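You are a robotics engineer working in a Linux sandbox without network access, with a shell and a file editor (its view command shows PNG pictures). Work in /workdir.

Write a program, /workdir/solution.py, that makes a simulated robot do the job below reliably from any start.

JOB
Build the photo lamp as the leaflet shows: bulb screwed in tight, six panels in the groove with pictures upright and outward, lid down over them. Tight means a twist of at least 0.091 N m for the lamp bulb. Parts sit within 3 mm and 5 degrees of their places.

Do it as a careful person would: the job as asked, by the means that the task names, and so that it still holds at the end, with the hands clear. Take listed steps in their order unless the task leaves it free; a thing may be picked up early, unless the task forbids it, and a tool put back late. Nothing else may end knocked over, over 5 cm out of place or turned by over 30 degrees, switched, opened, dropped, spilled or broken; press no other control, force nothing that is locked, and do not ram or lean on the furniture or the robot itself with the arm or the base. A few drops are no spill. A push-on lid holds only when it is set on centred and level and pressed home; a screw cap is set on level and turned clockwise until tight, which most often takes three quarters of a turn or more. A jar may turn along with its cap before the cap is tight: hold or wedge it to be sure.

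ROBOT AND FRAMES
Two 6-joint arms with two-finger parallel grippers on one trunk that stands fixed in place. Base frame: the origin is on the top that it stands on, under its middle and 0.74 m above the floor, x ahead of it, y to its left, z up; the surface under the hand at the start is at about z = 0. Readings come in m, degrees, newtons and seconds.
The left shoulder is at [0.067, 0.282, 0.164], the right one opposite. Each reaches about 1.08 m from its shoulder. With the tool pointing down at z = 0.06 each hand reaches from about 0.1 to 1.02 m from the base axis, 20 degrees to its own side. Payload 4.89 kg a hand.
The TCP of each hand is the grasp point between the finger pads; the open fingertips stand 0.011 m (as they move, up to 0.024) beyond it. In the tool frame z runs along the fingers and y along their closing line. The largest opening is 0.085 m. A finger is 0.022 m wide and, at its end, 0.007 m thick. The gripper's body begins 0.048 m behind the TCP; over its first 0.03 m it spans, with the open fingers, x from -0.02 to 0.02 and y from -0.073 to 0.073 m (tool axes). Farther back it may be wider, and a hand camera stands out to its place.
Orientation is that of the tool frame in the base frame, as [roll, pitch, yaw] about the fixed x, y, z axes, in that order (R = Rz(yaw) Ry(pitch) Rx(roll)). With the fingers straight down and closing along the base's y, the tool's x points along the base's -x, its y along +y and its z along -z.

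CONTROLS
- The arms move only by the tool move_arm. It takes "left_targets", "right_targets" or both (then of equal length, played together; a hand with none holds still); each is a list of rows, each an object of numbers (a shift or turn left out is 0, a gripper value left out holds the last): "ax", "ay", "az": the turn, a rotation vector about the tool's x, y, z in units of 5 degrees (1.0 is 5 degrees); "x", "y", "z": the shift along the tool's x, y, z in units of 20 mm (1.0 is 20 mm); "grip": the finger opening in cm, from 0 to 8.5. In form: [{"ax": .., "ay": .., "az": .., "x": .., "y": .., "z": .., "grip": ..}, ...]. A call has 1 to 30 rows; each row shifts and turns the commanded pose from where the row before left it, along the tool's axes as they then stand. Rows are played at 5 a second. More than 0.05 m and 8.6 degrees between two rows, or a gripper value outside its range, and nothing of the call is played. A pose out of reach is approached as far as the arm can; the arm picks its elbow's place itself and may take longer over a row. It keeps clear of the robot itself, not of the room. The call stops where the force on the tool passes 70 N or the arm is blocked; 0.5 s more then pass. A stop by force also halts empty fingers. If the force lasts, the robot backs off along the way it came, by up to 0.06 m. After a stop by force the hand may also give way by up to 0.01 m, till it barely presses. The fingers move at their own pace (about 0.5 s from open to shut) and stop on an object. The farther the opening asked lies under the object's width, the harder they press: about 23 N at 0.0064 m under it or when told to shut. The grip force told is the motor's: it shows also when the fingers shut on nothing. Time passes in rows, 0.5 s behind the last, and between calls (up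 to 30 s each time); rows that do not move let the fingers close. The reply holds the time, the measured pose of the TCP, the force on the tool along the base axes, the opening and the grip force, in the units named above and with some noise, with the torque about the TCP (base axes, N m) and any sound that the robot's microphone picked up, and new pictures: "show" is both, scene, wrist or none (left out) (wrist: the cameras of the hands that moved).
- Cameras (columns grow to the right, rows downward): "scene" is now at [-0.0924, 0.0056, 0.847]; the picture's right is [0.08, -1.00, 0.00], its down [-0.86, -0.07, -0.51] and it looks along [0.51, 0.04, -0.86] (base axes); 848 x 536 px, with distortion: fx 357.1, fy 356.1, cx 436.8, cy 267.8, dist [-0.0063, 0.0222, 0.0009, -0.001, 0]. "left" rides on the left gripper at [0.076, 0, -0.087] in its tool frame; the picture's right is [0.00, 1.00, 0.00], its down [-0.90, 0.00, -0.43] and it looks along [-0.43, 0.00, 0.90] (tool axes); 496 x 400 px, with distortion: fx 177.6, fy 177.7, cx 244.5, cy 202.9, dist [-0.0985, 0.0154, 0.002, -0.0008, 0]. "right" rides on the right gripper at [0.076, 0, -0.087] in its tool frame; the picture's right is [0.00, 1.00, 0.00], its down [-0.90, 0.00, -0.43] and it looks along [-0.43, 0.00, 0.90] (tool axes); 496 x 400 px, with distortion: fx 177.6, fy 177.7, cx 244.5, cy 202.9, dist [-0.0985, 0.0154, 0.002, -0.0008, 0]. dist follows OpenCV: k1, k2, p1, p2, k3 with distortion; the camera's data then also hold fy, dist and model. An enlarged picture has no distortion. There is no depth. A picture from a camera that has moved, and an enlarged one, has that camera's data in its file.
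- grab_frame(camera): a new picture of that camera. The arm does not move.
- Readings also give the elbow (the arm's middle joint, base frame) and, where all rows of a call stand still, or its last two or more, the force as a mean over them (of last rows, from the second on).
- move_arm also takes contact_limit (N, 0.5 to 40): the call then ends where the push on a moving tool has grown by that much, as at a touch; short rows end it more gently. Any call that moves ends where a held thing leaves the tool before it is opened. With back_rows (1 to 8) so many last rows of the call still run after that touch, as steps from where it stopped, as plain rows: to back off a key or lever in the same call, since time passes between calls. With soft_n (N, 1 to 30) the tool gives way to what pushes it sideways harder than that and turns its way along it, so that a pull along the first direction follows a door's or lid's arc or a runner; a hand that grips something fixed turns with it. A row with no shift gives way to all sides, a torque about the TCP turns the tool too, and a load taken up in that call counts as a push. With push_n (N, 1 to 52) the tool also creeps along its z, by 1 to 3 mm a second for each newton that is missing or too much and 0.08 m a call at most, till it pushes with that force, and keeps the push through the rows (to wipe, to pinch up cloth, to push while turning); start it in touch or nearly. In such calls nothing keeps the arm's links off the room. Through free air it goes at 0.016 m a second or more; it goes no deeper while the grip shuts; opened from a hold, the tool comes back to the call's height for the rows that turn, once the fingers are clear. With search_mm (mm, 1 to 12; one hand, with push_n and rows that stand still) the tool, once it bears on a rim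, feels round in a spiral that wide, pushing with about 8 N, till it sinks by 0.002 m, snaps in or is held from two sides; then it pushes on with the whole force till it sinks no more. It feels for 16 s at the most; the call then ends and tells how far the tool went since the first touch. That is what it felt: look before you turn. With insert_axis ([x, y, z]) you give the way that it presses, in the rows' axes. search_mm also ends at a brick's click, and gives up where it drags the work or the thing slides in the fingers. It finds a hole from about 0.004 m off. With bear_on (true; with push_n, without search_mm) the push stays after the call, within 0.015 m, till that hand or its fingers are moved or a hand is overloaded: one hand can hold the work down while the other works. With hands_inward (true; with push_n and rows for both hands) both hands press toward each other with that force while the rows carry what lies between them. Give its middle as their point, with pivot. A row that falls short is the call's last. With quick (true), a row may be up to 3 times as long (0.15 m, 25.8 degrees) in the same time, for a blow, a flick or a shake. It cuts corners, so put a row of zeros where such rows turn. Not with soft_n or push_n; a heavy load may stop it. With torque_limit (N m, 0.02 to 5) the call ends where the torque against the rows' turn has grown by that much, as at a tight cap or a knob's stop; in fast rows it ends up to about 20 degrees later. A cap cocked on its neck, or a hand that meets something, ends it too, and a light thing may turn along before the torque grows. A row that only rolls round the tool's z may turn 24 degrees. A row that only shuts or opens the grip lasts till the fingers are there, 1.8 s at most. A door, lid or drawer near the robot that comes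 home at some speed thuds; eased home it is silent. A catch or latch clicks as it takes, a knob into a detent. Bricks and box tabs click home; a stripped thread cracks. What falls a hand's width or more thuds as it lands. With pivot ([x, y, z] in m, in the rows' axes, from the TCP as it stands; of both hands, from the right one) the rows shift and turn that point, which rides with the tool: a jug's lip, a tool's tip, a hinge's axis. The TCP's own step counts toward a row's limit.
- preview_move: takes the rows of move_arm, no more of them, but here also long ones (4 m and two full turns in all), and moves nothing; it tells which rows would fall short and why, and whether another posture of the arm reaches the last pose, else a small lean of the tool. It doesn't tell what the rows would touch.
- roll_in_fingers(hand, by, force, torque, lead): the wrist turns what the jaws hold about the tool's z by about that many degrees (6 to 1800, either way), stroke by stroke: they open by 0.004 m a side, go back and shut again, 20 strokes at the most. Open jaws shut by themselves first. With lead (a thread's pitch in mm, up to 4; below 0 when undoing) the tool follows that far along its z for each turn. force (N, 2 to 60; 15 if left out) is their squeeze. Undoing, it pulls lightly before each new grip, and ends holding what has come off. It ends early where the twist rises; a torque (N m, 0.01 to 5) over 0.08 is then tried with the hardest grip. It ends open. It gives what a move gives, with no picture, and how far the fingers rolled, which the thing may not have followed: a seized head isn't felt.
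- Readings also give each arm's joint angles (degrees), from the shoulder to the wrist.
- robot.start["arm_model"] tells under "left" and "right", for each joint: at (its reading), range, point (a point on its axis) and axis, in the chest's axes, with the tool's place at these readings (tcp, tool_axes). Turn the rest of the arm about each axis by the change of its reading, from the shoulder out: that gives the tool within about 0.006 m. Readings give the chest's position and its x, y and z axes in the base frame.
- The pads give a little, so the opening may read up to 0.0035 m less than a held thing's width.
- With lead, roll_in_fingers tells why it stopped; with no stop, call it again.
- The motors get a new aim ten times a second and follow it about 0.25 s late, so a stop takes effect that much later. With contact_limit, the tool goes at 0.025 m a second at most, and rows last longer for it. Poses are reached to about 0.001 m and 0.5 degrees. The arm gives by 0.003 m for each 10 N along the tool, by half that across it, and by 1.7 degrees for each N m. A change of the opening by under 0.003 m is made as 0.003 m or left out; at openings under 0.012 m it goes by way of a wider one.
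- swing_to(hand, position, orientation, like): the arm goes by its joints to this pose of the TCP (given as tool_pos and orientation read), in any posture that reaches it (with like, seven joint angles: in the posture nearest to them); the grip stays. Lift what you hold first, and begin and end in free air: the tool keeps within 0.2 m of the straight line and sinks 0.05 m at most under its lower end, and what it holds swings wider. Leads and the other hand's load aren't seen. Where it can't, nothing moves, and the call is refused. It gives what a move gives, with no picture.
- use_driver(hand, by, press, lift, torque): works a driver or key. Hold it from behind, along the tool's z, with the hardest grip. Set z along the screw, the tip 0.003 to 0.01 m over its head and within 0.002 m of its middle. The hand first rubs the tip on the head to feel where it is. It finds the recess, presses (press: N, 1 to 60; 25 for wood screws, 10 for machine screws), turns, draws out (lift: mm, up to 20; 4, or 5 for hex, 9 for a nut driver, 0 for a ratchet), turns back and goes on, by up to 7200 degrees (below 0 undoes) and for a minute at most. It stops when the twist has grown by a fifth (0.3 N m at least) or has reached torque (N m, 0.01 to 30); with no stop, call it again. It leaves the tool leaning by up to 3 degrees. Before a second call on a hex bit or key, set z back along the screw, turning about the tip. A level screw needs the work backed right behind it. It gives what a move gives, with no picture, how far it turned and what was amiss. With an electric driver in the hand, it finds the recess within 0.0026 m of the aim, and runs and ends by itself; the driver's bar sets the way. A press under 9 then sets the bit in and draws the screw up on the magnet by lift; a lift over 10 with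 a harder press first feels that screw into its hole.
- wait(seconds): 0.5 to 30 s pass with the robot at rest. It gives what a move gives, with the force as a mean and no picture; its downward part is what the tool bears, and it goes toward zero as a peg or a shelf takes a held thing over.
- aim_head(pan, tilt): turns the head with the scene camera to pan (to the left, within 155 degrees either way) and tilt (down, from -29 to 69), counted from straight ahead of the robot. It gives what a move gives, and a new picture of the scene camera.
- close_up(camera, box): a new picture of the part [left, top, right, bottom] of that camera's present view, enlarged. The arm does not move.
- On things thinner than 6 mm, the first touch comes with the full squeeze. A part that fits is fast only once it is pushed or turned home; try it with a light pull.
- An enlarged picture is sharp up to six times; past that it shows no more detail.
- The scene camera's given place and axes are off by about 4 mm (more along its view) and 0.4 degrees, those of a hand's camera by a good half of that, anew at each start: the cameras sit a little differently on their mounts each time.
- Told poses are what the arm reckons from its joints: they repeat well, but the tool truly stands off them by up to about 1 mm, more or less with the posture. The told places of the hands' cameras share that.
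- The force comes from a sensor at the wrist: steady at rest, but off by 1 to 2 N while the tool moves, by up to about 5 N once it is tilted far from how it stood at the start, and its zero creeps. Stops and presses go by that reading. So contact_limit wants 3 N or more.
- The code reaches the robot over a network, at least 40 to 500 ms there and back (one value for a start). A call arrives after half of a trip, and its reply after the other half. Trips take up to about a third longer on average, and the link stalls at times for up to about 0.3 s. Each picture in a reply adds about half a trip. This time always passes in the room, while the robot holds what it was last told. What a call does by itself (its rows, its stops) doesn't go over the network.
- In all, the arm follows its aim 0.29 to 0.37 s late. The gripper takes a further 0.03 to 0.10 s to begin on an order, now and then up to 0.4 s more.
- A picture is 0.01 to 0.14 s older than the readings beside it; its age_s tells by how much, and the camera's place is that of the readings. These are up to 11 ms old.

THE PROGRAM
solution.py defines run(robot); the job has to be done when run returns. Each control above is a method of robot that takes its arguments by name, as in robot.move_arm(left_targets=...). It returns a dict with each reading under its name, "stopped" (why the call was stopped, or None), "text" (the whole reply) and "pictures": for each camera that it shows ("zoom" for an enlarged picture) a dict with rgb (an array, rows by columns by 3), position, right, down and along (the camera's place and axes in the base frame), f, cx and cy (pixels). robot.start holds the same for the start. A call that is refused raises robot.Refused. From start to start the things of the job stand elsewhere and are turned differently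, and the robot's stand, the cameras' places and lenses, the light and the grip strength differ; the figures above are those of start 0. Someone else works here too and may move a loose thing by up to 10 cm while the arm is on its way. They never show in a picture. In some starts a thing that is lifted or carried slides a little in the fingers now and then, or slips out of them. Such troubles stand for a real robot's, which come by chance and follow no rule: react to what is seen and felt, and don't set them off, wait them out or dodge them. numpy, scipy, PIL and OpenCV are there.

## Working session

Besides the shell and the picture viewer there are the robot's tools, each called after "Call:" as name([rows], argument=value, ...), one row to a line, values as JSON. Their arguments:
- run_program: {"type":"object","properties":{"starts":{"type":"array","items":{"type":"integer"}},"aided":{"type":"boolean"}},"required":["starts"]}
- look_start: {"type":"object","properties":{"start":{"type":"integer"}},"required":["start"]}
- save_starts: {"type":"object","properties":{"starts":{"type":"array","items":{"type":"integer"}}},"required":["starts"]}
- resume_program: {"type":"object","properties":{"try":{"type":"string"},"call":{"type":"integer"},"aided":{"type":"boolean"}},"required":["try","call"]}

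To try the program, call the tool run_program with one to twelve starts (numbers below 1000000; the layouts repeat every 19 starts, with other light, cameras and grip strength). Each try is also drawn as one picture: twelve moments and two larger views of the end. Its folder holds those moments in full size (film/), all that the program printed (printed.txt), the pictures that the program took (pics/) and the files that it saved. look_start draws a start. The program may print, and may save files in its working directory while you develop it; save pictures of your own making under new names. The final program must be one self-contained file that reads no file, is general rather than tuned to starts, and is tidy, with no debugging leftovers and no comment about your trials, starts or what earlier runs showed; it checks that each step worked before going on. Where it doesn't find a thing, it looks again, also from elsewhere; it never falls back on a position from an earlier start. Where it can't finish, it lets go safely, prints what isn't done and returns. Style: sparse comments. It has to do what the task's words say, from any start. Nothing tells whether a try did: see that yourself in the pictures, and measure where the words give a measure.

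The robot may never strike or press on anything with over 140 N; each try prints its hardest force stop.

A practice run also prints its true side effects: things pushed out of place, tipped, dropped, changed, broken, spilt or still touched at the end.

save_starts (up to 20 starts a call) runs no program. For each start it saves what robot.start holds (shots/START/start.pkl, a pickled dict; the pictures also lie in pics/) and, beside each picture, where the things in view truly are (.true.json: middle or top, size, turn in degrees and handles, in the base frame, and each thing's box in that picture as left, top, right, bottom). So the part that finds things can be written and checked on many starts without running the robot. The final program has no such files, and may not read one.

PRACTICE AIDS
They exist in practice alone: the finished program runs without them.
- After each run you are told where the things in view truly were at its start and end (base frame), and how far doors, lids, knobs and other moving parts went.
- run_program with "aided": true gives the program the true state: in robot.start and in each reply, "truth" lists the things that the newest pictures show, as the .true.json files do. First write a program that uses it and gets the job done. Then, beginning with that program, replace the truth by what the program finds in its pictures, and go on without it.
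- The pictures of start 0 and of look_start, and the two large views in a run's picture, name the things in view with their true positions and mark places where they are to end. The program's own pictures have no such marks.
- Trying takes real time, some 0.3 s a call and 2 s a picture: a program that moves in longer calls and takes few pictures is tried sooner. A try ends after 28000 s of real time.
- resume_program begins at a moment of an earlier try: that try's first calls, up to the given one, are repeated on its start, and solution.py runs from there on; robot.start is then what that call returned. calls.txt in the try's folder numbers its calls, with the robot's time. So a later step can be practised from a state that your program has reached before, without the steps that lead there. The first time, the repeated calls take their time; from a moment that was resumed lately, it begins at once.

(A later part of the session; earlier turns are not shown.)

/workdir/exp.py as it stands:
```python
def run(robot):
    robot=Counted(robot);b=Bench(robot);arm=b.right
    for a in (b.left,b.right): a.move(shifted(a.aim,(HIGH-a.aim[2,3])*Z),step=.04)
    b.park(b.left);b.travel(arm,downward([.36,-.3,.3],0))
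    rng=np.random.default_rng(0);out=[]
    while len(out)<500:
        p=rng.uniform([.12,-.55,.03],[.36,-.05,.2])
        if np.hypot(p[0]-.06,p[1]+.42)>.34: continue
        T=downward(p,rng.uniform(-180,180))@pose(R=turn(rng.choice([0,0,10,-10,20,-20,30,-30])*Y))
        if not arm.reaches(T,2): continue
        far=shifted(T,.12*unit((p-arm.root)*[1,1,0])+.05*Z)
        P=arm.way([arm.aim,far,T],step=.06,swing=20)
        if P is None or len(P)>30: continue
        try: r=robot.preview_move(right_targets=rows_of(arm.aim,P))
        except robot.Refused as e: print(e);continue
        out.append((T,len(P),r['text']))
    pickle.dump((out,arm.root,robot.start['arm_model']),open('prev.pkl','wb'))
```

```bash
cd /workdir; wc -l src/*; cat build.sh full.py
```

```text
  311 src/10_core.py
  203 src/20_arm.py
  347 src/30_see.py
  210 src/40_bench.py
  224 src/50_bulb.py
  160 src/60_panels.py
  100 src/70_lid.py
   41 src/90_dev.py
 1596 total
#!/bin/bash
# build.sh exp.py [state.pkl]
cd /workdir; cat src/[1-8]*.py src/90_dev.py > solution.py
if [ -n "$2" ]; then python - "$2" >> solution.py <<'P'
import sys,pickle,base64,zlib
d,arms,n=pickle.load(open(sys.argv[1],'rb'))
for a in arms.values(): a['lens']['rgb']=a['lens']['rgb']*0
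print('BLOB=',base64.b64encode(zlib.compress(pickle.dumps((d,arms,n)))))
P
fi
cat $1 >> solution.py; python -m py_compile solution.py
def run(robot):
    robot=Counted(robot);b=Bench(robot)
    try:
        b.survey();b.calibrate(b.right);b.calibrate(b.left);checkpoint(b,'calibrated')
        fit_the_bulb(b);checkpoint(b,'bulb')
        for k in range(6):
            fit_a_panel(b);checkpoint(b,'panel')
        fit_the_lid(b);checkpoint(b,'lid')
        b.park(b.left);b.park(b.right);print('DONE')
    except Exception:
        print('FAIL',' '.join(l.strip().split(', in ')[-1] for l in traceback.format_exc().split('\n') if ', in ' in l or 'Trouble:' in l or 'Error' in l or 'Refused' in l))
        for a in (b.left,b.right): b.look(a)
```

```bash
cd /workdir; cat src/10_core.py src/20_arm.py
```

```text
"""Builds the photo lamp: bulb, six panels, lid."""
import copy

import cv2
import numpy as np
from scipy.ndimage import gaussian_filter1d, map_coordinates
from scipy.optimize import least_squares
from scipy.spatial.distance import cdist
from scipy.spatial.transform import Rotation

# Sizes of the parts, in metres. Hexagons are given by their apothem.
PLATE, PLATE_Z, RIM = 0.0535, 0.024, 0.0646
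GROOVE, GROOVE_Z = 0.0559, 0.012
SOCKET_Z = 0.040
PANEL = np.array([0.0590, 0.004, 0.090])
BOARD_Z, HOLDER_Z = 0.009, 0.023
HOLDERS = [np.array([x, y, 0.0]) for y in (-0.05, 0.05) for x in (0.055, 0.0, -0.055)]
BULB_R, BULB_LENGTH, COLLAR, DOME, PITCH = 0.013, 0.066, 0.018, 0.053, 0.0028
BULB_HOME = 0.027
LID_TOP, KNOB_TOP, KNOB_R = 0.012, 0.034, 0.0125

X, Y, Z = np.eye(3)


class Trouble(Exception):
    """A step did not work."""


# ---------------------------------------------------------------- geometry

def unit(v):
    return v / np.linalg.norm(v, axis=-1, keepdims=True)


def turn(vector):
    return Rotation.from_rotvec(vector, degrees=True).as_matrix()


def turn_of(R):
    return Rotation.from_matrix(R).as_rotvec(degrees=True)


def pose(p=(0, 0, 0), R=np.eye(3)):
    T = np.eye(4)
    T[:3, :3], T[:3, 3] = R, p
    return T


def flat(x, y, yaw, z=0.0):
    return pose([x, y, z], turn(yaw * Z))


def nudge(T, step):
    """T shifted (m) and turned (degrees) in its own axes."""
    return T @ pose(step[:3], turn(step[3:6]))


def shifted(T, d):
    return pose(d) @ T


def apply(T, P):
    return np.asarray(P) @ T[:3, :3].T + T[:3, 3]


def inv(T):
    return np.linalg.inv(T)


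def heading(v):
    return np.degrees(np.arctan2(v[1], v[0]))


def angle(a, b):
    return np.degrees(np.arccos(np.clip(unit(a) @ unit(b), -1, 1)))


def wrap(a, period=360.0):
    return (a + period / 2) % period - period / 2


def gap(A, B):
    """Distance and angle between two poses."""
    return np.linalg.norm(A[:3, 3] - B[:3, 3]), np.linalg.norm(turn_of(A[:3, :3].T @ B[:3, :3]))


def downward(p, yaw):
    """Tool pose with the fingers down; the camera is on the side opposite to the heading yaw."""
    return pose(p, turn(yaw * Z) @ np.diag([-1.0, 1.0, -1.0]))


def corners(low, high):
    return np.array([[x, y, z] for x in (low[0], high[0]) for y in (low[1], high[1]) for z in (low[2], high[2])])


def segment(a, b, count, margin=0.08):
    """Points and tangents along a straight edge."""
    a, b = np.asarray(a, float), np.asarray(b, float)
    s = np.linspace(margin, 1 - margin, count)[:, None]
    return np.c_[a + s * (b - a), np.tile(unit(b - a), (count, 1))]


def hexagon(apothem, z):
    a = np.radians(60 * np.arange(6))
    return np.c_[np.cos(a), np.sin(a), 0 * a] * apothem / np.cos(np.pi / 6) + z * Z


def outline(points, count):
    return np.vstack([segment(a, b, count) for a, b in zip(points, np.roll(points, -1, 0))])


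def circle(radius, z, count):
    a = np.linspace(0, 2 * np.pi, count, endpoint=False)
    return np.c_[radius * np.cos(a), radius * np.sin(a), z + 0 * a, -np.sin(a), np.cos(a), 0 * a]


def rectangle(a, b, z):
    return np.array([[a, b, z], [-a, b, z], [-a, -b, z], [a, -b, z]])


def grid(*ranges):
    return np.stack(np.meshgrid(*ranges, indexing="ij"), -1).reshape(-1, len(ranges))


def steps(limit, step):
    count = int(round(limit / step))
    return step * np.arange(-count, count + 1)


def placed(T, edges):
    return np.c_[apply(T, edges[:, :3]), edges[:, 3:6] @ T[:3, :3].T]


def beads(a, b, radius):
    """Balls (x, y, z, radius) along a line."""
    a, b = np.asarray(a, float), np.asarray(b, float)
    s = np.linspace(0, 1, int(np.linalg.norm(b - a) / max(0.7 * radius, 0.012)) + 2)[:, None]
    return np.c_[a + s * (b - a), np.full(len(s), radius)]


def carried(T, balls):
    return np.c_[apply(T, balls[:, :3]), balls[:, 3]]


def distances(balls, others):
    """For each of the others, the gap to the nearest ball."""
    return (cdist(balls[:, :3], others[:, :3]) - balls[:, 3:]).min(0) - others[:, 3]


# ---------------------------------------------------------------- pictures

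def brightness(rgb):
    return np.log(rgb.mean(-1) + 8)


def darkness(rgb):
    return -brightness(rgb)


def whiteness(rgb):
    return np.log(rgb[..., 2] + 8)


def woodiness(rgb):
    return np.log((rgb[..., 0] + 8) / (rgb[..., 2] + 8))


def slopes(image, blur, knee):
    """The gradient, with lengths that level off at 1 beyond `knee`."""
    image = cv2.GaussianBlur(image.astype(np.float32), (0, 0), blur)
    g = np.dstack([cv2.Sobel(image, cv2.CV_32F, 1, 0), cv2.Sobel(image, cv2.CV_32F, 0, 1)]) / 8
    return g / (np.linalg.norm(g, axis=2, keepdims=True) + knee)


class View:
    """A picture with its camera. The hulls of the hand (`own`) and of things (`hidden`) cover what lies behind them."""

    def __init__(self, picture, mount=np.zeros(6), tool=None):
        self.rgb = np.asarray(picture["rgb"], np.float32)
        self.size = np.array(self.rgb.shape[1::-1])
        axes = np.c_[picture["right"], picture["down"], picture["along"]]
        self.told = pose(picture["position"], Rotation.from_matrix(axes).as_matrix())
        self.focal = np.array([picture["f"], picture.get("fy", picture["f"])])
        self.centre = np.array([picture["cx"], picture["cy"]])
        self.dist = picture.get("dist")
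        self.tool = tool
        self.own, self.hidden = [], []
        self.remount(mount)

    def remount(self, mount):
        self.T = nudge(self.told, mount)
        self.eye = self.T[:3, 3]

    def through(self, channel):
        """The same view in one channel."""
        view = copy.copy(self)
        view.rgb = 100 * channel(cv2.GaussianBlur(self.rgb, (0, 0), 0.7))[..., None]
        return view

    def pixels(self, P):
        c = (np.asarray(P) - self.eye) @ self.T[:3, :3]
        xy = c[..., :2] / np.maximum(c[..., 2:], 1e-3)
        if self.dist is not None:
            k1, k2, p1, p2, k3 = self.dist
            xy = np.clip(xy, -3, 3)
            x, y = xy[..., 0], xy[..., 1]
            r = x * x + y * y
            g = 1 + r * (k1 + r * (k2 + r * k3))
            xy = np.stack([x * g + 2 * p1 * x * y + p2 * (r + 2 * x * x),
                           y * g + 2 * p2 * x * y + p1 * (r + 2 * y * y)], -1)
        return xy * self.focal + self.centre

    def cover(self, hulls):
        mask = np.zeros(self.rgb.shape[:2], np.uint8)
        for hull in hulls:
            uv = np.clip(self.pixels(hull), -8000, 8000).round().astype(np.int32)
            cv2.fillConvexPoly(mask, cv2.convexHull(uv), 1)
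        return mask

    def free(self):
        mask = cv2.dilate(self.cover(self.own + self.hidden), np.ones((5, 5), np.uint8)) == 0
        mask[:3], mask[-3:], mask[:, :3], mask[:, -3:] = False, False, False, False
        return mask

    def sees(self, P):
        uv = np.clip(self.pixels(P).round(), 0, self.size - 1).astype(int)
        return self.free()[uv[..., 1], uv[..., 0]]

    def sample(self, uv, image=None):
        image = self.rgb if image is None else image
        at = [uv[..., 1], uv[..., 0]]
        return np.stack([map_coordinates(image[..., k], at, order=1, mode="nearest")
                         for k in range(image.shape[2])], -1)

    def colours(self, P):
        return self.sample(self.pixels(P))

    def plan(self, middle, half, step):
        """The level plane through `middle` seen from above: colours, visibility and places."""
        a, b = (np.arange(-h, h + step / 2, step) for h in np.broadcast_to(half, 2))
        P = np.stack(np.broadcast_arrays(a[None, :], b[:, None], 0.0), -1) + middle
        uv = self.pixels(P).astype(np.float32)
        scale = step * self.focal[0] / np.linalg.norm(middle - self.eye)
        image = cv2.GaussianBlur(self.rgb, (0, 0), max(0.4 * scale, 0.5))
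        return cv2.remap(image, uv[..., 0], uv[..., 1], cv2.INTER_LINEAR, borderMode=cv2.BORDER_REPLICATE), self.sees(P), P

    def best_shift(self, shapes, shifts, channel, blur):
        """Tries each wire shape at each shift on the gradient of a channel: (score, shape's index, shift)."""
        field = slopes(channel(self.rgb), blur, 0.03 / blur) * self.free()[..., None]
        best = (-1.0, 0, shifts[0])
        for k, edges in enumerate(shapes):
            P = edges[None, :, :3] + shifts[:, None]
            uv = self.pixels(P)
            along = unit(self.pixels(P + 1e-4 * edges[:, 3:6]) - uv + 1e-9)
            u, v = np.moveaxis(np.clip(uv.round(), 0, self.size - 1).astype(int), -1, 0)
            score = (field[v, u, 0] * along[..., 1] - field[v, u, 1] * along[..., 0]).mean(1)
            if score.max() > best[0]:
                best = (score.max(), k, shifts[score.argmax()])
        return best

    def edges(self, edges, signs, reach):
        """Finds the strongest edge across each model edge point, within `reach` pixels.

        Sign 1 wants the side left of the tangent brighter, -1 darker, 0 takes any change of colour."""
        uv = self.pixels(edges[:, :3])
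        along = unit(self.pixels(edges[:, :3] + 1e-4 * edges[:, 3:6]) - uv + 1e-9)
        across = np.c_[along[:, 1], -along[:, 0]]
        s = np.arange(-reach - 2, reach + 2.01, 0.5)
        line = uv[:, None] + s[None, :, None] * across[:, None]
        profile = sum(self.sample(line + k * along[:, None]) for k in (-1.5, 0, 1.5)) / 3
        slope = 2 * gaussian_filter1d(profile, 1.8, axis=1, order=1, mode="nearest")
        signs = np.broadcast_to(signs, len(edges))[:, None]
        strength = np.where(signs == 0, np.sqrt((slope ** 2).mean(2)), signs * slope.mean(2))
        k = (strength[:, 4:-4] * (1 - 0.4 * (s[4:-4] / reach) ** 2)).argmax(1) + 4
        rows = np.arange(len(k))
        a, b, c = strength[rows, k - 1], strength[rows, k], strength[rows, k + 1]
        offset = s[k] + 0.5 * np.clip(0.5 * (a - c) / np.minimum(a - 2 * b + c, -1e-6), -1, 1)
        seen = self.sees(edges[:, :3])
        found = seen & (b > 0.8 + 0.015 * profile[rows, k].mean(1))
        return uv + offset[:, None] * across, across, found, seen


class Fit:
    """Least squares of a wire model on the edges of some views.

    model(x, view) gives edge points with tangents, and their signs; `slack` is how far x may stray from zero."""

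    def __init__(self, views, model, slack, reaches=(8, 4, 2)):
        slack = np.asarray(slack, float)
        scaled = np.zeros(len(slack))
        for reach in reaches:
            hits = [view.edges(*model(scaled * slack, view), reach) for view in views]

            def misses(s):
                return [((view.pixels(model(s * slack, view)[0][:, :3]) - uv) * across).sum(1)[found]
                        for view, (uv, across, found, _) in zip(views, hits)]

            def residuals(s):
                r = np.concatenate(misses(s)) / (0.2 * reach)
                return np.r_[np.sign(r) * np.sqrt(np.log1p(r * r)), s]

            scaled = least_squares(residuals, scaled, max_nfev=15, ftol=1e-4).x
        self.x = scaled * slack
        self.seen = [hit[3] for hit in hits]
        self.good = [hit[2].copy() for hit in hits]
        for good, miss in zip(self.good, misses(scaled)):
            good[good] = np.abs(miss) < 1.0
        self.count = sum(good.sum() for good in self.good)
        self.share = self.count / max(sum(seen.sum() for seen in self.seen), 1)


# ---------------------------------------------------------------- arms

CAMERA = pose([0.076, 0, -0.087], np.c_[Y, unit(np.array([-0.902, 0, -0.431])), unit(np.array([-0.431, 0, 0.902]))])

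HAND = np.vstack([beads(-0.242 * Z, -0.10 * Z, 0.045), beads([0, -0.05, -0.063], [0, 0.05, -0.063], 0.025),
                  beads([0.04, 0, -0.11], [0.078, 0, -0.09], 0.028)])
FINGERS = beads([0, -0.04, -0.005], [0, 0.04, -0.005], 0.025)
LINK_RADII = 0.06, 0.065, 0.05, 0.05, 0.05


def finger_hulls(width):
    """Convex pieces of the gripper, in tool axes."""
    tip = 0.0245 - 0.0135 * (width / 0.085) ** 2
    half = width / 2
    pieces = [corners([-0.02, -0.073, -0.078], [0.02, 0.073, -0.048])]
    for side in (1, -1):
        pad = corners([-0.012, half, tip - 0.04], [0.012, half + 0.009, tip + 0.001])
        link = np.vstack([corners([-0.016, half + 0.005, tip - 0.04], [0.016, half + 0.022, tip - 0.018]),
                          corners([-0.02, 0.012, -0.07], [0.02, 0.05 + 0.6 * half, -0.05])])
        pieces += [pad * [1, side, 1], link * [1, side, 1]]
    return pieces


def route(A, B, spin=0.0, step=0.04, swing=8.0):
    """Poses on the straight way from A to B, with `spin` more degrees about the tool's z."""
    normal = np.cross(A[:3, 2], B[:3, 2])
    lean = angle(A[:3, 2], B[:3, 2]) * unit(normal + 1e-12)
    roll = heading((turn(lean) @ A[:3, :3]).T @ B[:3, 0]) + spin
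    shift = B[:3, 3] - A[:3, 3]
    count = int(np.ceil(max(np.linalg.norm(shift) / step, np.hypot(np.linalg.norm(lean), roll) / swing, 1) - 1e-9))
    return [pose(A[:3, 3] + s * shift, turn(s * lean) @ A[:3, :3] @ turn(s * roll * Z))
            for s in np.arange(1, count + 1) / count]


def rows_of(start, poses):
    rows = []
    for A, B in zip([start] + poses, poses):
        D = inv(A) @ B
        values = np.r_[D[:3, 3] / 0.02, turn_of(D[:3, :3]) / 5]
        rows.append(dict(zip(("x", "y", "z", "ax", "ay", "az"), map(float, values))))
    return rows


class Arm:
    def __init__(self, robot, name, readings):
        self.robot, self.name, self.readings = robot, name, readings
        self.side = 1 if name == "left" else -1
        chest = np.array(readings["chest position"])
        self.root = chest + robot.start["arm_model"][name]["point"][0]
        self.lens = robot.start["pictures"][name]
        self.mount = np.zeros(6)
        self.calibrated = False
        self.load = self.held = None
        self.aim = self.tool

    def read(self, what):
        return self.readings[f"{self.name}_{what}"]

    @property
    def tool(self):
        return pose(self.read("tool_pos"), Rotation.from_euler("xyz", self.read("orientation"), degrees=True).as_matrix())

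    @property
    def width(self):
        return self.read("grip_width")

    def solve(self, T):
        """Joint angles (base, shoulder, elbow, pitch, bend, roll) and link points for a tool pose, or None."""
        mirror = np.array([1, -self.side, 1])
        z, x = T[:3, 2] * mirror, T[:3, 0] * mirror
        wrist = (T[:3, 3] - self.root) * mirror - 0.242 * z
        radius = np.hypot(*wrist[:2])
        if radius < 0.14:
            return None
        base = heading(wrist) - np.degrees(np.arcsin(0.134 / radius))
        ahead, inward = turn(base * Z).T[:2]
        link = unit(np.cross(z, inward))
        hub = wrist - 0.1 * link - 0.127 * inward
        length = np.hypot(hub @ ahead, hub[2])
        if not 0.13 < length < 0.81:
            return None
        elbow = np.degrees(np.arccos((length ** 2 - 0.425 ** 2 - 0.392 ** 2) / (2 * 0.425 * 0.392)))
        lift = np.arctan2(hub @ ahead, hub[2]) - np.arccos((length ** 2 + 0.425 ** 2 - 0.392 ** 2) / (2 * 0.425 * length))
        pitch = np.degrees(lift) + elbow + 90 - np.degrees(np.arctan2(link @ ahead, link[2]))
        roll = np.degrees(np.arctan2(np.cross(-link, x) @ z, -link @ x))
        joints = np.array([base, np.degrees(lift), elbow, wrap(pitch - 100) + 100, angle(z, inward), roll])
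        knee = 0.425 * (np.sin(lift) * ahead + np.cos(lift) * Z)
        points = np.array([0.138 * inward, knee + 0.138 * inward, knee, hub, wrist - 0.1 * link, wrist])
        return joints, points * mirror + self.root

    def body(self, T):
        """Balls that fill the arm and the hand, without the fingers."""
        solution = self.solve(T)
        if solution is None:
            return carried(T, HAND)
        points = solution[1]
        links = [beads(a, b, radius) for a, b, radius in zip(points, points[1:], LINK_RADII)]
        return np.vstack([beads(self.root, 1.15 * points[0] - 0.15 * self.root, 0.075), *links, carried(T, HAND)])

    def self_room(self, T, extra):
        """How far the hand and its load are from the zone that the controller keeps clear round the shoulder."""
        solution = self.solve(T)
        if solution is None:
            return 0.0
        shoulder, elbow = solution[1][:2]
        zone = np.vstack([beads(self.root * [1, 1, 0], self.root, 0.08), beads(shoulder, elbow, 0.082),
                          beads(self.root, 1.15 * shoulder - 0.15 * self.root, 0.08)])
        return distances(carried(T, np.vstack([HAND, FINGERS, extra])), zone).min()

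    def room(self, T, obstacles, extra=np.zeros((0, 4))):
        """The distance to each obstacle, to the arm's own shoulder and to the bench; `extra` balls ride with the tool."""
        balls = np.vstack([self.body(T), carried(T, extra)])
        return np.r_[distances(balls, obstacles), self.self_room(T, extra), (balls[:, 2] - balls[:, 3]).min()]

    def reaches(self, T, spare=0.0):
        solution = self.solve(T)
        low, high = np.array([[-165, -92, 8, -60, 15, -172], [165, 108, 162, 268, 165, 172]])
        return solution is not None and bool(np.all((solution[0] > low + spare) & (solution[0] < high - spare)))

    def can_follow(self, start, poses):
        if not all(self.reaches(T) for T in poses):
            return False
        solutions = [solution[0] for solution in map(self.solve, [start] + poses) if solution]
        return len(solutions) < 2 or np.abs(np.diff(solutions, axis=0)).max() < 60

    def way(self, stops, **pace):
        """Poses through these stops that keep the joints in range, or None."""
        poses = []
        for A, B in zip(stops, stops[1:]):
            if len(stops) > 2 and np.allclose(A, B):
                continue
            legs = (route(A, B, spin, **pace) for spin in (0, 360, -360))
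            leg = next((leg for leg in legs if self.can_follow(A, leg)), None)
            if leg is None:
                return None
            poses += leg
        return poses

    def send(self, rows, **options):
        reply = self.robot.move_arm(**{self.name + "_targets": rows}, **options)
        self.readings.update(reply)
        return reply["stopped"]

    def follow(self, poses, grip=None, **options):
        """Plays the poses; returns why the arm stopped, or None."""
        for k in range(0, len(poses), 30):
            part = poses[k:k + 30]
            rows = rows_of(self.aim, part)
            if grip is not None and k == 0:
                rows[0]["grip"] = 100 * grip
            stopped = self.send(rows, **options)
            self.aim = self.tool if stopped else part[-1]
            if stopped:
                return stopped
            if "out of reach" in self.readings["text"] and gap(self.tool, self.aim)[0] > 0.004:
                self.aim = self.tool
                raise Trouble(f"the {self.name} arm fell short of its aim")
        return None

    def play(self, poses, grip=None):
        stopped = self.follow(poses, grip)
        if stopped:
            raise Trouble(stopped)

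    def move(self, goal, grip=None, step=0.02):
        self.play(route(self.aim, goal, step=step), grip)

    def rebase(self):
        """In free air the tool is where it was told to be."""
        if gap(self.tool, self.aim)[0] > 0.002:
            self.aim = self.tool

    def settle(self, goal, step=0.02):
        """Moves to the goal, allowing for how far the tool now stands off its aim."""
        self.move(goal @ inv(self.tool) @ self.aim, step=step)

    def feel(self, goal, force=5.0, step=0.004):
        """Goes towards the goal till it touches something; tells whether it did."""
        stopped = self.follow(route(self.aim, goal, step=step), contact_limit=force)
        return stopped is not None

    def grip(self, width):
        self.send([{"grip": 100 * width}])

    def look(self, points=None):
        """A picture of the hand's camera: whole, or enlarged so that it holds these points."""
        if points is None:
            picture = self.robot.grab_frame(camera=self.name)["pictures"][self.name]
        else:
            lens = View(self.lens)
            lens.told = self.tool @ CAMERA
            lens.remount(self.mount)
            uv = lens.pixels(points)
            low, high = np.clip([uv.min(0) - 4, uv.max(0) + 4], 0, lens.size)
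            half = np.maximum((high - low) / 2, [42, 34])
            middle = np.clip((low + high) / 2, half, lens.size - half)
            box = [int(v) for v in np.r_[middle - half, middle + half]]
            picture = self.robot.close_up(camera=self.name, box=box)["pictures"]["zoom"]
        view = View(picture, self.mount, self.tool)
        view.own = [apply(view.tool, hull) for hull in finger_hulls(self.width)]
        return view
```

```bash
cd /workdir; cat src/30_see.py
```

```text
# ---------------------------------------------------------------- finding the parts

BENCH = np.array([0.33, -0.08, 0.0]), np.array([0.30, 0.66])


def peaks(score, count, radius):
    score = score.copy()
    for _ in range(count):
        i, j = np.unravel_index(score.argmax(), score.shape)
        yield i, j
        cv2.circle(score, (int(j), int(i)), int(radius), -9.0, -1)


def vote(view, channel, edges, z, yaws, count=3, area=BENCH, step=0.002):
    """The best places (score, pose) for a level outline whose left side is high in the channel."""
    rgb, seen, P = view.plan(area[0] * [1, 1, 0] + z * Z, area[1], step)
    field = slopes(channel(rgb), 1.0, 0.03) * seen[..., None]
    half = int(np.linalg.norm(edges[:, :2], axis=1).max() / step) + 2
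    best, which = np.full(seen.shape, -9, np.float32), np.zeros(seen.shape)
    for yaw in yaws:
        e = placed(flat(0, 0, yaw), edges)
        j, i = (e[:, :2] / step + half).round().astype(int).T
        score = 0
        for k, weights in enumerate((-e[:, 4], e[:, 3])):
            kernel = np.zeros((2 * half + 1,) * 2, np.float32)
            np.add.at(kernel, (i, j), weights / len(e))
            score = score + cv2.filter2D(field[..., k], -1, kernel, borderType=cv2.BORDER_CONSTANT)
        which[score > best] = yaw
        best = np.maximum(best, score)
    return [(best[i, j], flat(*P[i, j, :2], which[i, j])) for i, j in peaks(best, count, 0.04 / step)]


def slid(T, x):
    return nudge(T, [x[0], x[1], 0, 0, 0, x[2]])


def silhouette(edges, low, eye):
    """Of an upright prism with these top edges: the lower edge of each side that faces the eye, else the upper one."""
    facing = ((eye - edges[:, :3]) * np.cross(edges[:, 3:6], Z)).sum(1) > 0
    edges = edges.copy()
    edges[facing, 2] = low
    return edges


def reverse(edges):
    return edges * [1, 1, 1, -1, -1, -1]


def nearest_match(view, T, edges, channel, spread=0.016, swing=6):
    """The place near T where these edges of a thing on the bench fit best."""
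    pixel = np.linalg.norm(view.eye - T[:3, 3]) / view.focal[0]
    poses = [slid(T, [0, 0, yaw]) for yaw in steps(swing, 2)]
    shifts = grid(steps(spread, 0.001), steps(spread, 0.001), [0.0])
    _, k, shift = view.best_shift([placed(P, edges) for P in poses], shifts, channel, max(1.0, 0.0007 / pixel))
    return shifted(poses[k], shift)


def same_way(T, like, period):
    """T turned by a multiple of its symmetry to lie closest to `like`."""
    off = heading(T[:3, :3].T @ like[:3, 0])
    return T @ flat(0, 0, off - wrap(off, period))


# The base: origin on the bench, x towards a corner.

PLATE_EDGES = outline(hexagon(PLATE, PLATE_Z), 20)
RIM_EDGES = outline(hexagon(RIM, PLATE_Z), 14)


def base_hull(B, top=PLATE_Z):
    return apply(B, np.vstack([hexagon(RIM + 0.002, 0), hexagon(RIM + 0.002, top)]))


def groove(B, face):
    """Where a panel's foot belongs; y points outward."""
    return B @ flat(0, 0, 30 + 60 * face) @ flat(GROOVE, 0, -90, GROOVE_Z)


def base_outline(B, eye, filled=()):
    """Its edges, and which of them lie against the inside of a panel. A panel on the near side shows its own edge."""
    edges = np.vstack([PLATE_EDGES, reverse(silhouette(RIM_EDGES, 0, apply(inv(B), eye)))])
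    walled = np.zeros(len(edges), bool)
    for face in filled:
        side = slice(20 * face, 20 * face + 20)
        if apply(inv(groove(B, face)), eye)[1] > 0:
            edges[side, :2] *= (GROOVE + PANEL[1] / 2) / PLATE
        else:
            walled[side] = True
    return edges, walled


def fit_base(view, B, filled=(), slack=(0.002, 0.002, 2), reaches=(5, 3, 2)):
    """Shadows blur the corner between plate and panel, but their hues differ."""
    edges, walled = base_outline(B, view.eye, filled)
    parts = {view: edges[~walled]}
    if walled.any():
        parts[view.through(woodiness)] = reverse(edges[walled])
    fit = Fit(list(parts), lambda x, view: (placed(slid(B, x), parts[view]), 1), slack, reaches)
    return slid(B, fit.x), fit


def base_guesses(view, area=BENCH):
    edges = np.vstack([PLATE_EDGES, reverse(RIM_EDGES)])
    return [B for score, B in vote(view, brightness, edges, PLATE_Z, steps(30, 3), 4, area) if score > 0.2]


def fit_plate(view, B):
    """The base's pose as it seems to a camera that may sit askew, or None."""
    fit = Fit([view], lambda x, _: (placed(nudge(B, x), PLATE_EDGES), 1), [0.005] * 3 + [3] * 3, (max(3, view.focal[0] / 60), 5, 3, 2))
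    return nudge(B, fit.x) if fit.good[0].mean() > 0.65 else None


def find_base(view, area=BENCH):
    for B in base_guesses(view, area):
        if fit_plate(view, B) is not None:
            return fit_base(view, B, reaches=(max(3, view.focal[0] / 60), 3))[0]
    return None


def calibrate(views, bases):
    """The camera's true seat on the hand, from views of the base: (mount, base, miss in pixels)."""
    tips = hexagon(PLATE, PLATE_Z)
    seen = [view.pixels(apply(B, tips)) for view, B in zip(views, bases)]
    start = flat(*bases[0][:2, 3], heading(bases[0][:3, 0]))
    scale = np.array([0.003] * 3 + [0.5] * 3 + [0.02, 0.02, 5])

    def residuals(s):
        x = s * scale
        for view in views:
            view.remount(x[:6])
        P = apply(slid(start, x[6:]), tips)
        return np.r_[np.concatenate([(view.pixels(P) - uv).ravel() for view, uv in zip(views, seen)]) / 0.4, s]

    s = least_squares(residuals, np.zeros(9)).x
    miss = 0.4 * np.sqrt(np.mean(residuals(s)[:-9] ** 2))
    return s[:6] * scale[:6], slid(start, s[6:] * scale[6:]), miss


def switch_face(views, B):
    """The side of the base that bears the red switch."""
    patch = grid(steps(0.006, 0.001), [0.0095, 0.011], np.arange(-0.006, 0.006, 0.001))
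    redness = np.zeros(6)
    for face in range(6):
        P = apply(groove(B, face), patch)
        for view in views:
            r, g, b = view.colours(P).T + 6
            redness[face] = max(redness[face], np.percentile(np.log(r / np.maximum(g, b)) * view.sees(P), 85))
    return int(redness.argmax())


# The panel board: origin on the bench, x across the panels.

BOARD_EDGES = outline(rectangle(0.075, 0.098, BOARD_Z), 24)
HOLDER_EDGES = np.vstack([outline(rectangle(0.0088, 0.0355, HOLDER_Z) + h, 7) for h in HOLDERS])


def board_hull(D):
    return apply(D, corners([-0.075, -0.098, 0], [0.075, 0.098, 0.1]))


def holder(D, k):
    """The foot of the panel in holder k; y points to the board's front."""
    return D @ flat(*HOLDERS[k][:2], 90, BOARD_Z)


def track_board(view, D):
    eye = apply(inv(D), view.eye)
    edges = np.vstack([silhouette(BOARD_EDGES, 0, eye), reverse(silhouette(HOLDER_EDGES, BOARD_Z, eye))])
    D = nearest_match(view, D, edges, woodiness)
    fit = Fit([view.through(woodiness)], lambda x, _: (placed(slid(D, x), edges), 1), (0.002, 0.002, 2), (4, 2))
    return slid(D, fit.x), fit


def find_board(view, area=BENCH):
    edges = np.vstack([BOARD_EDGES, reverse(HOLDER_EDGES[np.abs(HOLDER_EDGES[:, 4]) > 0.5])])
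    for score, D in vote(view, woodiness, edges, BOARD_Z + 0.004, steps(90, 3), area=area):
        D, fit = track_board(view, D)
        if score > 0.2 and fit.share > 0.45:
            return D
    return None


# A panel: origin at the middle of its foot, z up, y through the picture.

def panel_hull(T, play=0.0, low=0.0):
    """With `play`, it takes in how far the top may lean."""
    return apply(T, np.vstack([rectangle(PANEL[0] / 2, 0.002, low), rectangle(PANEL[0] / 2 + play / 2, 0.002 + play, PANEL[2])]))


def panel_foot(view, T, spread=0.014):
    """A held panel shows edge-on, as a plain strip that ends at its foot: T, slid along its width to suit."""
    side = np.sign(apply(inv(T), view.eye)[0])
    tick = 0.25 * np.linalg.norm(view.eye - T[:3, 3]) / view.focal[0]
    s = steps(spread, tick)
    strip = np.array([view.colours(apply(T, np.outer(side * (PANEL[0] / 2 + s), X) + y * Y)) for y in (-0.001, 0, 0.001)])
    strip /= strip[:, :16].mean() + 20
    change = 4 * np.linalg.norm(gaussian_filter1d(strip, 4, axis=1, order=1, mode="nearest"), axis=2).mean(0)
    clutter = np.cumsum(np.maximum(change - 0.02, 0)) / 4
    k = np.argmax(np.log1p(change[16:] / 0.02) - 12 * clutter[:-16]) + 16
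    return T @ pose(side * s[k] * X) if change[k] > 0.02 else None


def panel_sideways(view, T):
    """T, leaning in the fingers as the long edges of that strip show."""
    x = np.sign(apply(inv(T), view.eye)[0]) * PANEL[0] / 2
    edges = np.vstack([segment([x, y, 0], [x, y, 0.06], 30, 0.03) for y in (-0.002, 0.002)])
    top = pose(PANEL[2] * Z)

    def leaning(x):
        return nudge(T @ top, [0, x[0], 0, x[1], 0, 0]) @ inv(top)

    fit = Fit([view], lambda x, _: (placed(leaning(x), edges), 0), [0.0003, 0.5], (4, 2))
    print("sideways", fit.x, fit.share, fit.count)
    return leaning(fit.x) if fit.share > 0.5 else T


def panel_lean(view, T, spread=0.009):
    """How far the top of the panel standing at T lies off along its y, and how clearly it shows."""
    tick = 0.0001
    s = steps(spread + 0.002, tick)
    P = apply(T, grid(steps(0.024, 0.002), s, [PANEL[2]]))
    strip = view.colours(P).reshape(-1, len(s), 3)
    seen = view.sees(P).reshape(-1, len(s)).all(1)
    if seen.sum() < 6:
        return 0.0, 0.0
    profile = strip[seen].mean(0)
    rise = gaussian_filter1d(profile, 3, axis=0, order=1, mode="nearest") * 10 / profile.mean()
    width = int(round(PANEL[1] / tick))
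    score = np.sqrt(np.maximum(rise[:-width].mean(1), 0.01) * np.maximum(-rise[width:].min(1), 0.01))
    return s[score.argmax() + width // 2], score.max()


# The lid: origin at the middle of its lower edge, x towards a corner.

LID_EDGES = outline(hexagon(RIM, LID_TOP), 16)


def lid_hull(T):
    return apply(T, np.vstack([hexagon(RIM + 0.001, 0), hexagon(RIM + 0.001, LID_TOP), KNOB_TOP * Z]))


def fit_lid(views, T, slack=(0.005, 0.005, 0.005, 6, 6, 3), reaches=(12, 6, 3, 2)):
    shapes = {id(view): np.vstack([silhouette(LID_EDGES, 0, apply(inv(T), view.eye)), circle(0.011, KNOB_TOP, 24)]) for view in views}
    signs = np.r_[-np.ones(len(LID_EDGES)), np.zeros(24)]
    fit = Fit(views, lambda x, view: (placed(nudge(T, x), shapes[id(view)]), signs), slack, reaches)
    return nudge(T, fit.x), fit


def find_lid(view, area=BENCH):
    score, T = vote(view, darkness, LID_EDGES, BOARD_Z + LID_TOP, steps(30, 3), 1, area)[0]
    return shifted(T, BOARD_Z * Z) if score > 0.5 else None


# The bulb: origin at the tip of its thread, z towards the dome.

def bulb_hull(T):
    rings = ((0.004, 0), (0.0135, 0.015), (0.0135, 0.058), (0.007, BULB_LENGTH + 0.001))
    return apply(T, np.vstack([circle(r, z, 12)[:, :3] for r, z in rings]))


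def bulb_outline(T, eye):
    """Its silhouette in its own axes, running anticlockwise as the eye sees it."""
    eye = apply(inv(T), eye)
    near = np.hypot(*eye[:2])
    facing = flat(0, 0, heading(eye))
    edge = np.arccos(min(BULB_R / max(near, 1e-6), 0.9))
    x, y = BULB_R * np.cos(edge), BULB_R * np.sin(edge)
    parts = [segment([x, y, COLLAR], [x, y, DOME], 16), segment([x, -y, DOME], [x, -y, COLLAR], 16)]

    sight = np.array([near, 0, eye[2] - DOME])
    toward, sine = unit(sight), BULB_R / np.linalg.norm(sight)
    up = np.cross(toward, Y)
    a = np.linspace(0.15, np.pi - 0.15, 20)[:, None]
    rim = 0.985 * BULB_R * (sine * toward + np.sqrt(1 - sine ** 2) * (np.cos(a) * Y + np.sin(a) * up))
    parts.append(np.c_[DOME * Z + rim, np.cos(a) * up - np.sin(a) * Y])

    slant = np.degrees(np.arctan2(near, eye[2] - COLLAR))
    radius, z, side = (BULB_R, COLLAR, 1) if slant < 35 else (0.0095, 0.013, 1 if slant < 90 else -1)
    a = np.linspace(-1.0, 1.0, 10)
    parts.append(np.c_[side * radius * np.cos(a), radius * np.sin(a), z + 0 * a, -side * np.sin(a), np.cos(a), 0 * a])
    return placed(facing, np.vstack(parts))


def fit_bulb(views, T, slack, reaches=(8, 4, 2)):
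    """slack is for shifts along and turns about the bulb's axes; the turns are about its middle."""
    def moved(x):
        return nudge(T @ pose(0.035 * Z), np.r_[x, 0]) @ pose(-0.035 * Z)

    shapes = {id(view): bulb_outline(T, view.eye) for view in views}
    fit = Fit(views, lambda x, view: (placed(moved(x), shapes[id(view)]), 0), slack, reaches)
    return moved(fit.x), fit


def lying_bulb(middle, yaw):
    """x points down, z along the heading yaw."""
    axis = turn(yaw * Z) @ X
    return pose(middle - 0.04 * axis, np.c_[-Z, np.cross(axis, -Z), axis])


def white_spots(view, count=5):
    """Middles of white patches about as wide as the bulb, clearest first."""
    step = 0.002
    rgb, seen, P = view.plan(BENCH[0] + (BOARD_Z + BULB_R) * Z, BENCH[1], step)
    white = whiteness(rgb)
    small, large = (cv2.morphologyEx(white, cv2.MORPH_OPEN, cv2.getStructuringElement(cv2.MORPH_ELLIPSE, (k, k)))
                    for k in (9, 23))
    score = cv2.GaussianBlur((small - large) * (small - np.median(white[seen]) > 0) * seen, (0, 0), 4)
    return [P[i, j] for i, j in peaks(score, count, 0.045 / step) if score[i, j] > 0.06]


def find_bulb(view, spot, spread=0.018):
    """The bulb near a spot of the picture, lying or standing in its ring: (score, pose), or None."""
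    def at(z):
        return view.eye + (spot - view.eye) * (z - view.eye[2]) / (spot[2] - view.eye[2])

    shifts = grid(steps(spread, 0.002), steps(spread, 0.002), [0.0])
    blur = max(1.0, 0.0012 * view.focal[0] / np.linalg.norm(spot - view.eye))
    lying = [lying_bulb(at(BOARD_Z + BULB_R), yaw) for yaw in range(0, 360, 10)]
    first = lying[view.best_shift([placed(T, bulb_outline(T, view.eye)) for T in lying], shifts, whiteness, blur)[1]]
    middle, yaw = apply(first, 0.04 * Z), heading(first[:3, 2])
    guesses = [(lying_bulb(middle, yaw + flip), [0.004, 0.004, 0.004, 8, 1]) for flip in (0, 180)]
    guesses.append((pose(at(0.05) - 0.04 * Z), [0.004, 0.004, 0.001, 2, 2]))
    results = []
    for T, slack in guesses:
        shape = placed(T, bulb_outline(T, view.eye))
        T = shifted(T, view.best_shift([shape], shifts, whiteness, blur)[2])
        T, fit = fit_bulb([view], T, slack, (3 * blur, 1.5 * blur, 2))
        score = view.best_shift([placed(T, bulb_outline(T, view.eye))], np.zeros((1, 3)), whiteness, 1.5)[0]
        body, thread = (np.median(brightness(view.colours(apply(T, grid(steps(0.003, 0.003), steps(0.003, 0.003), z)))))
                        for z in ([0.03, 0.04, 0.05], [0.003, 0.005, 0.007]))
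        if T[2, 2] < 0.7:
            score += 0.3 * np.clip(body - thread - 0.35, -1, 0)
        results.append((score * (0.5 + 0.5 * fit.share), T))
    return max(results, key=lambda result: result[0])


# The leaflet: origin at the middle of its foot, x to its back.

def leaflet_points(T, step=0.02):
    y, z = grid(steps(0.22, step), np.arange(0, 0.281, step)).T
    return apply(T, np.c_[0.4 * z, y, z])


def find_leaflet(view):
    foot = segment(0.21 * Y, -0.21 * Y, 100, 0)
    score, T = vote(view, brightness, foot, 0.0, steps(36, 1.5), 1, (np.array([0.46, -0.1, 0]), [0.16, 0.6]), 0.004)[0]
    return T if score > 0.4 else None
```

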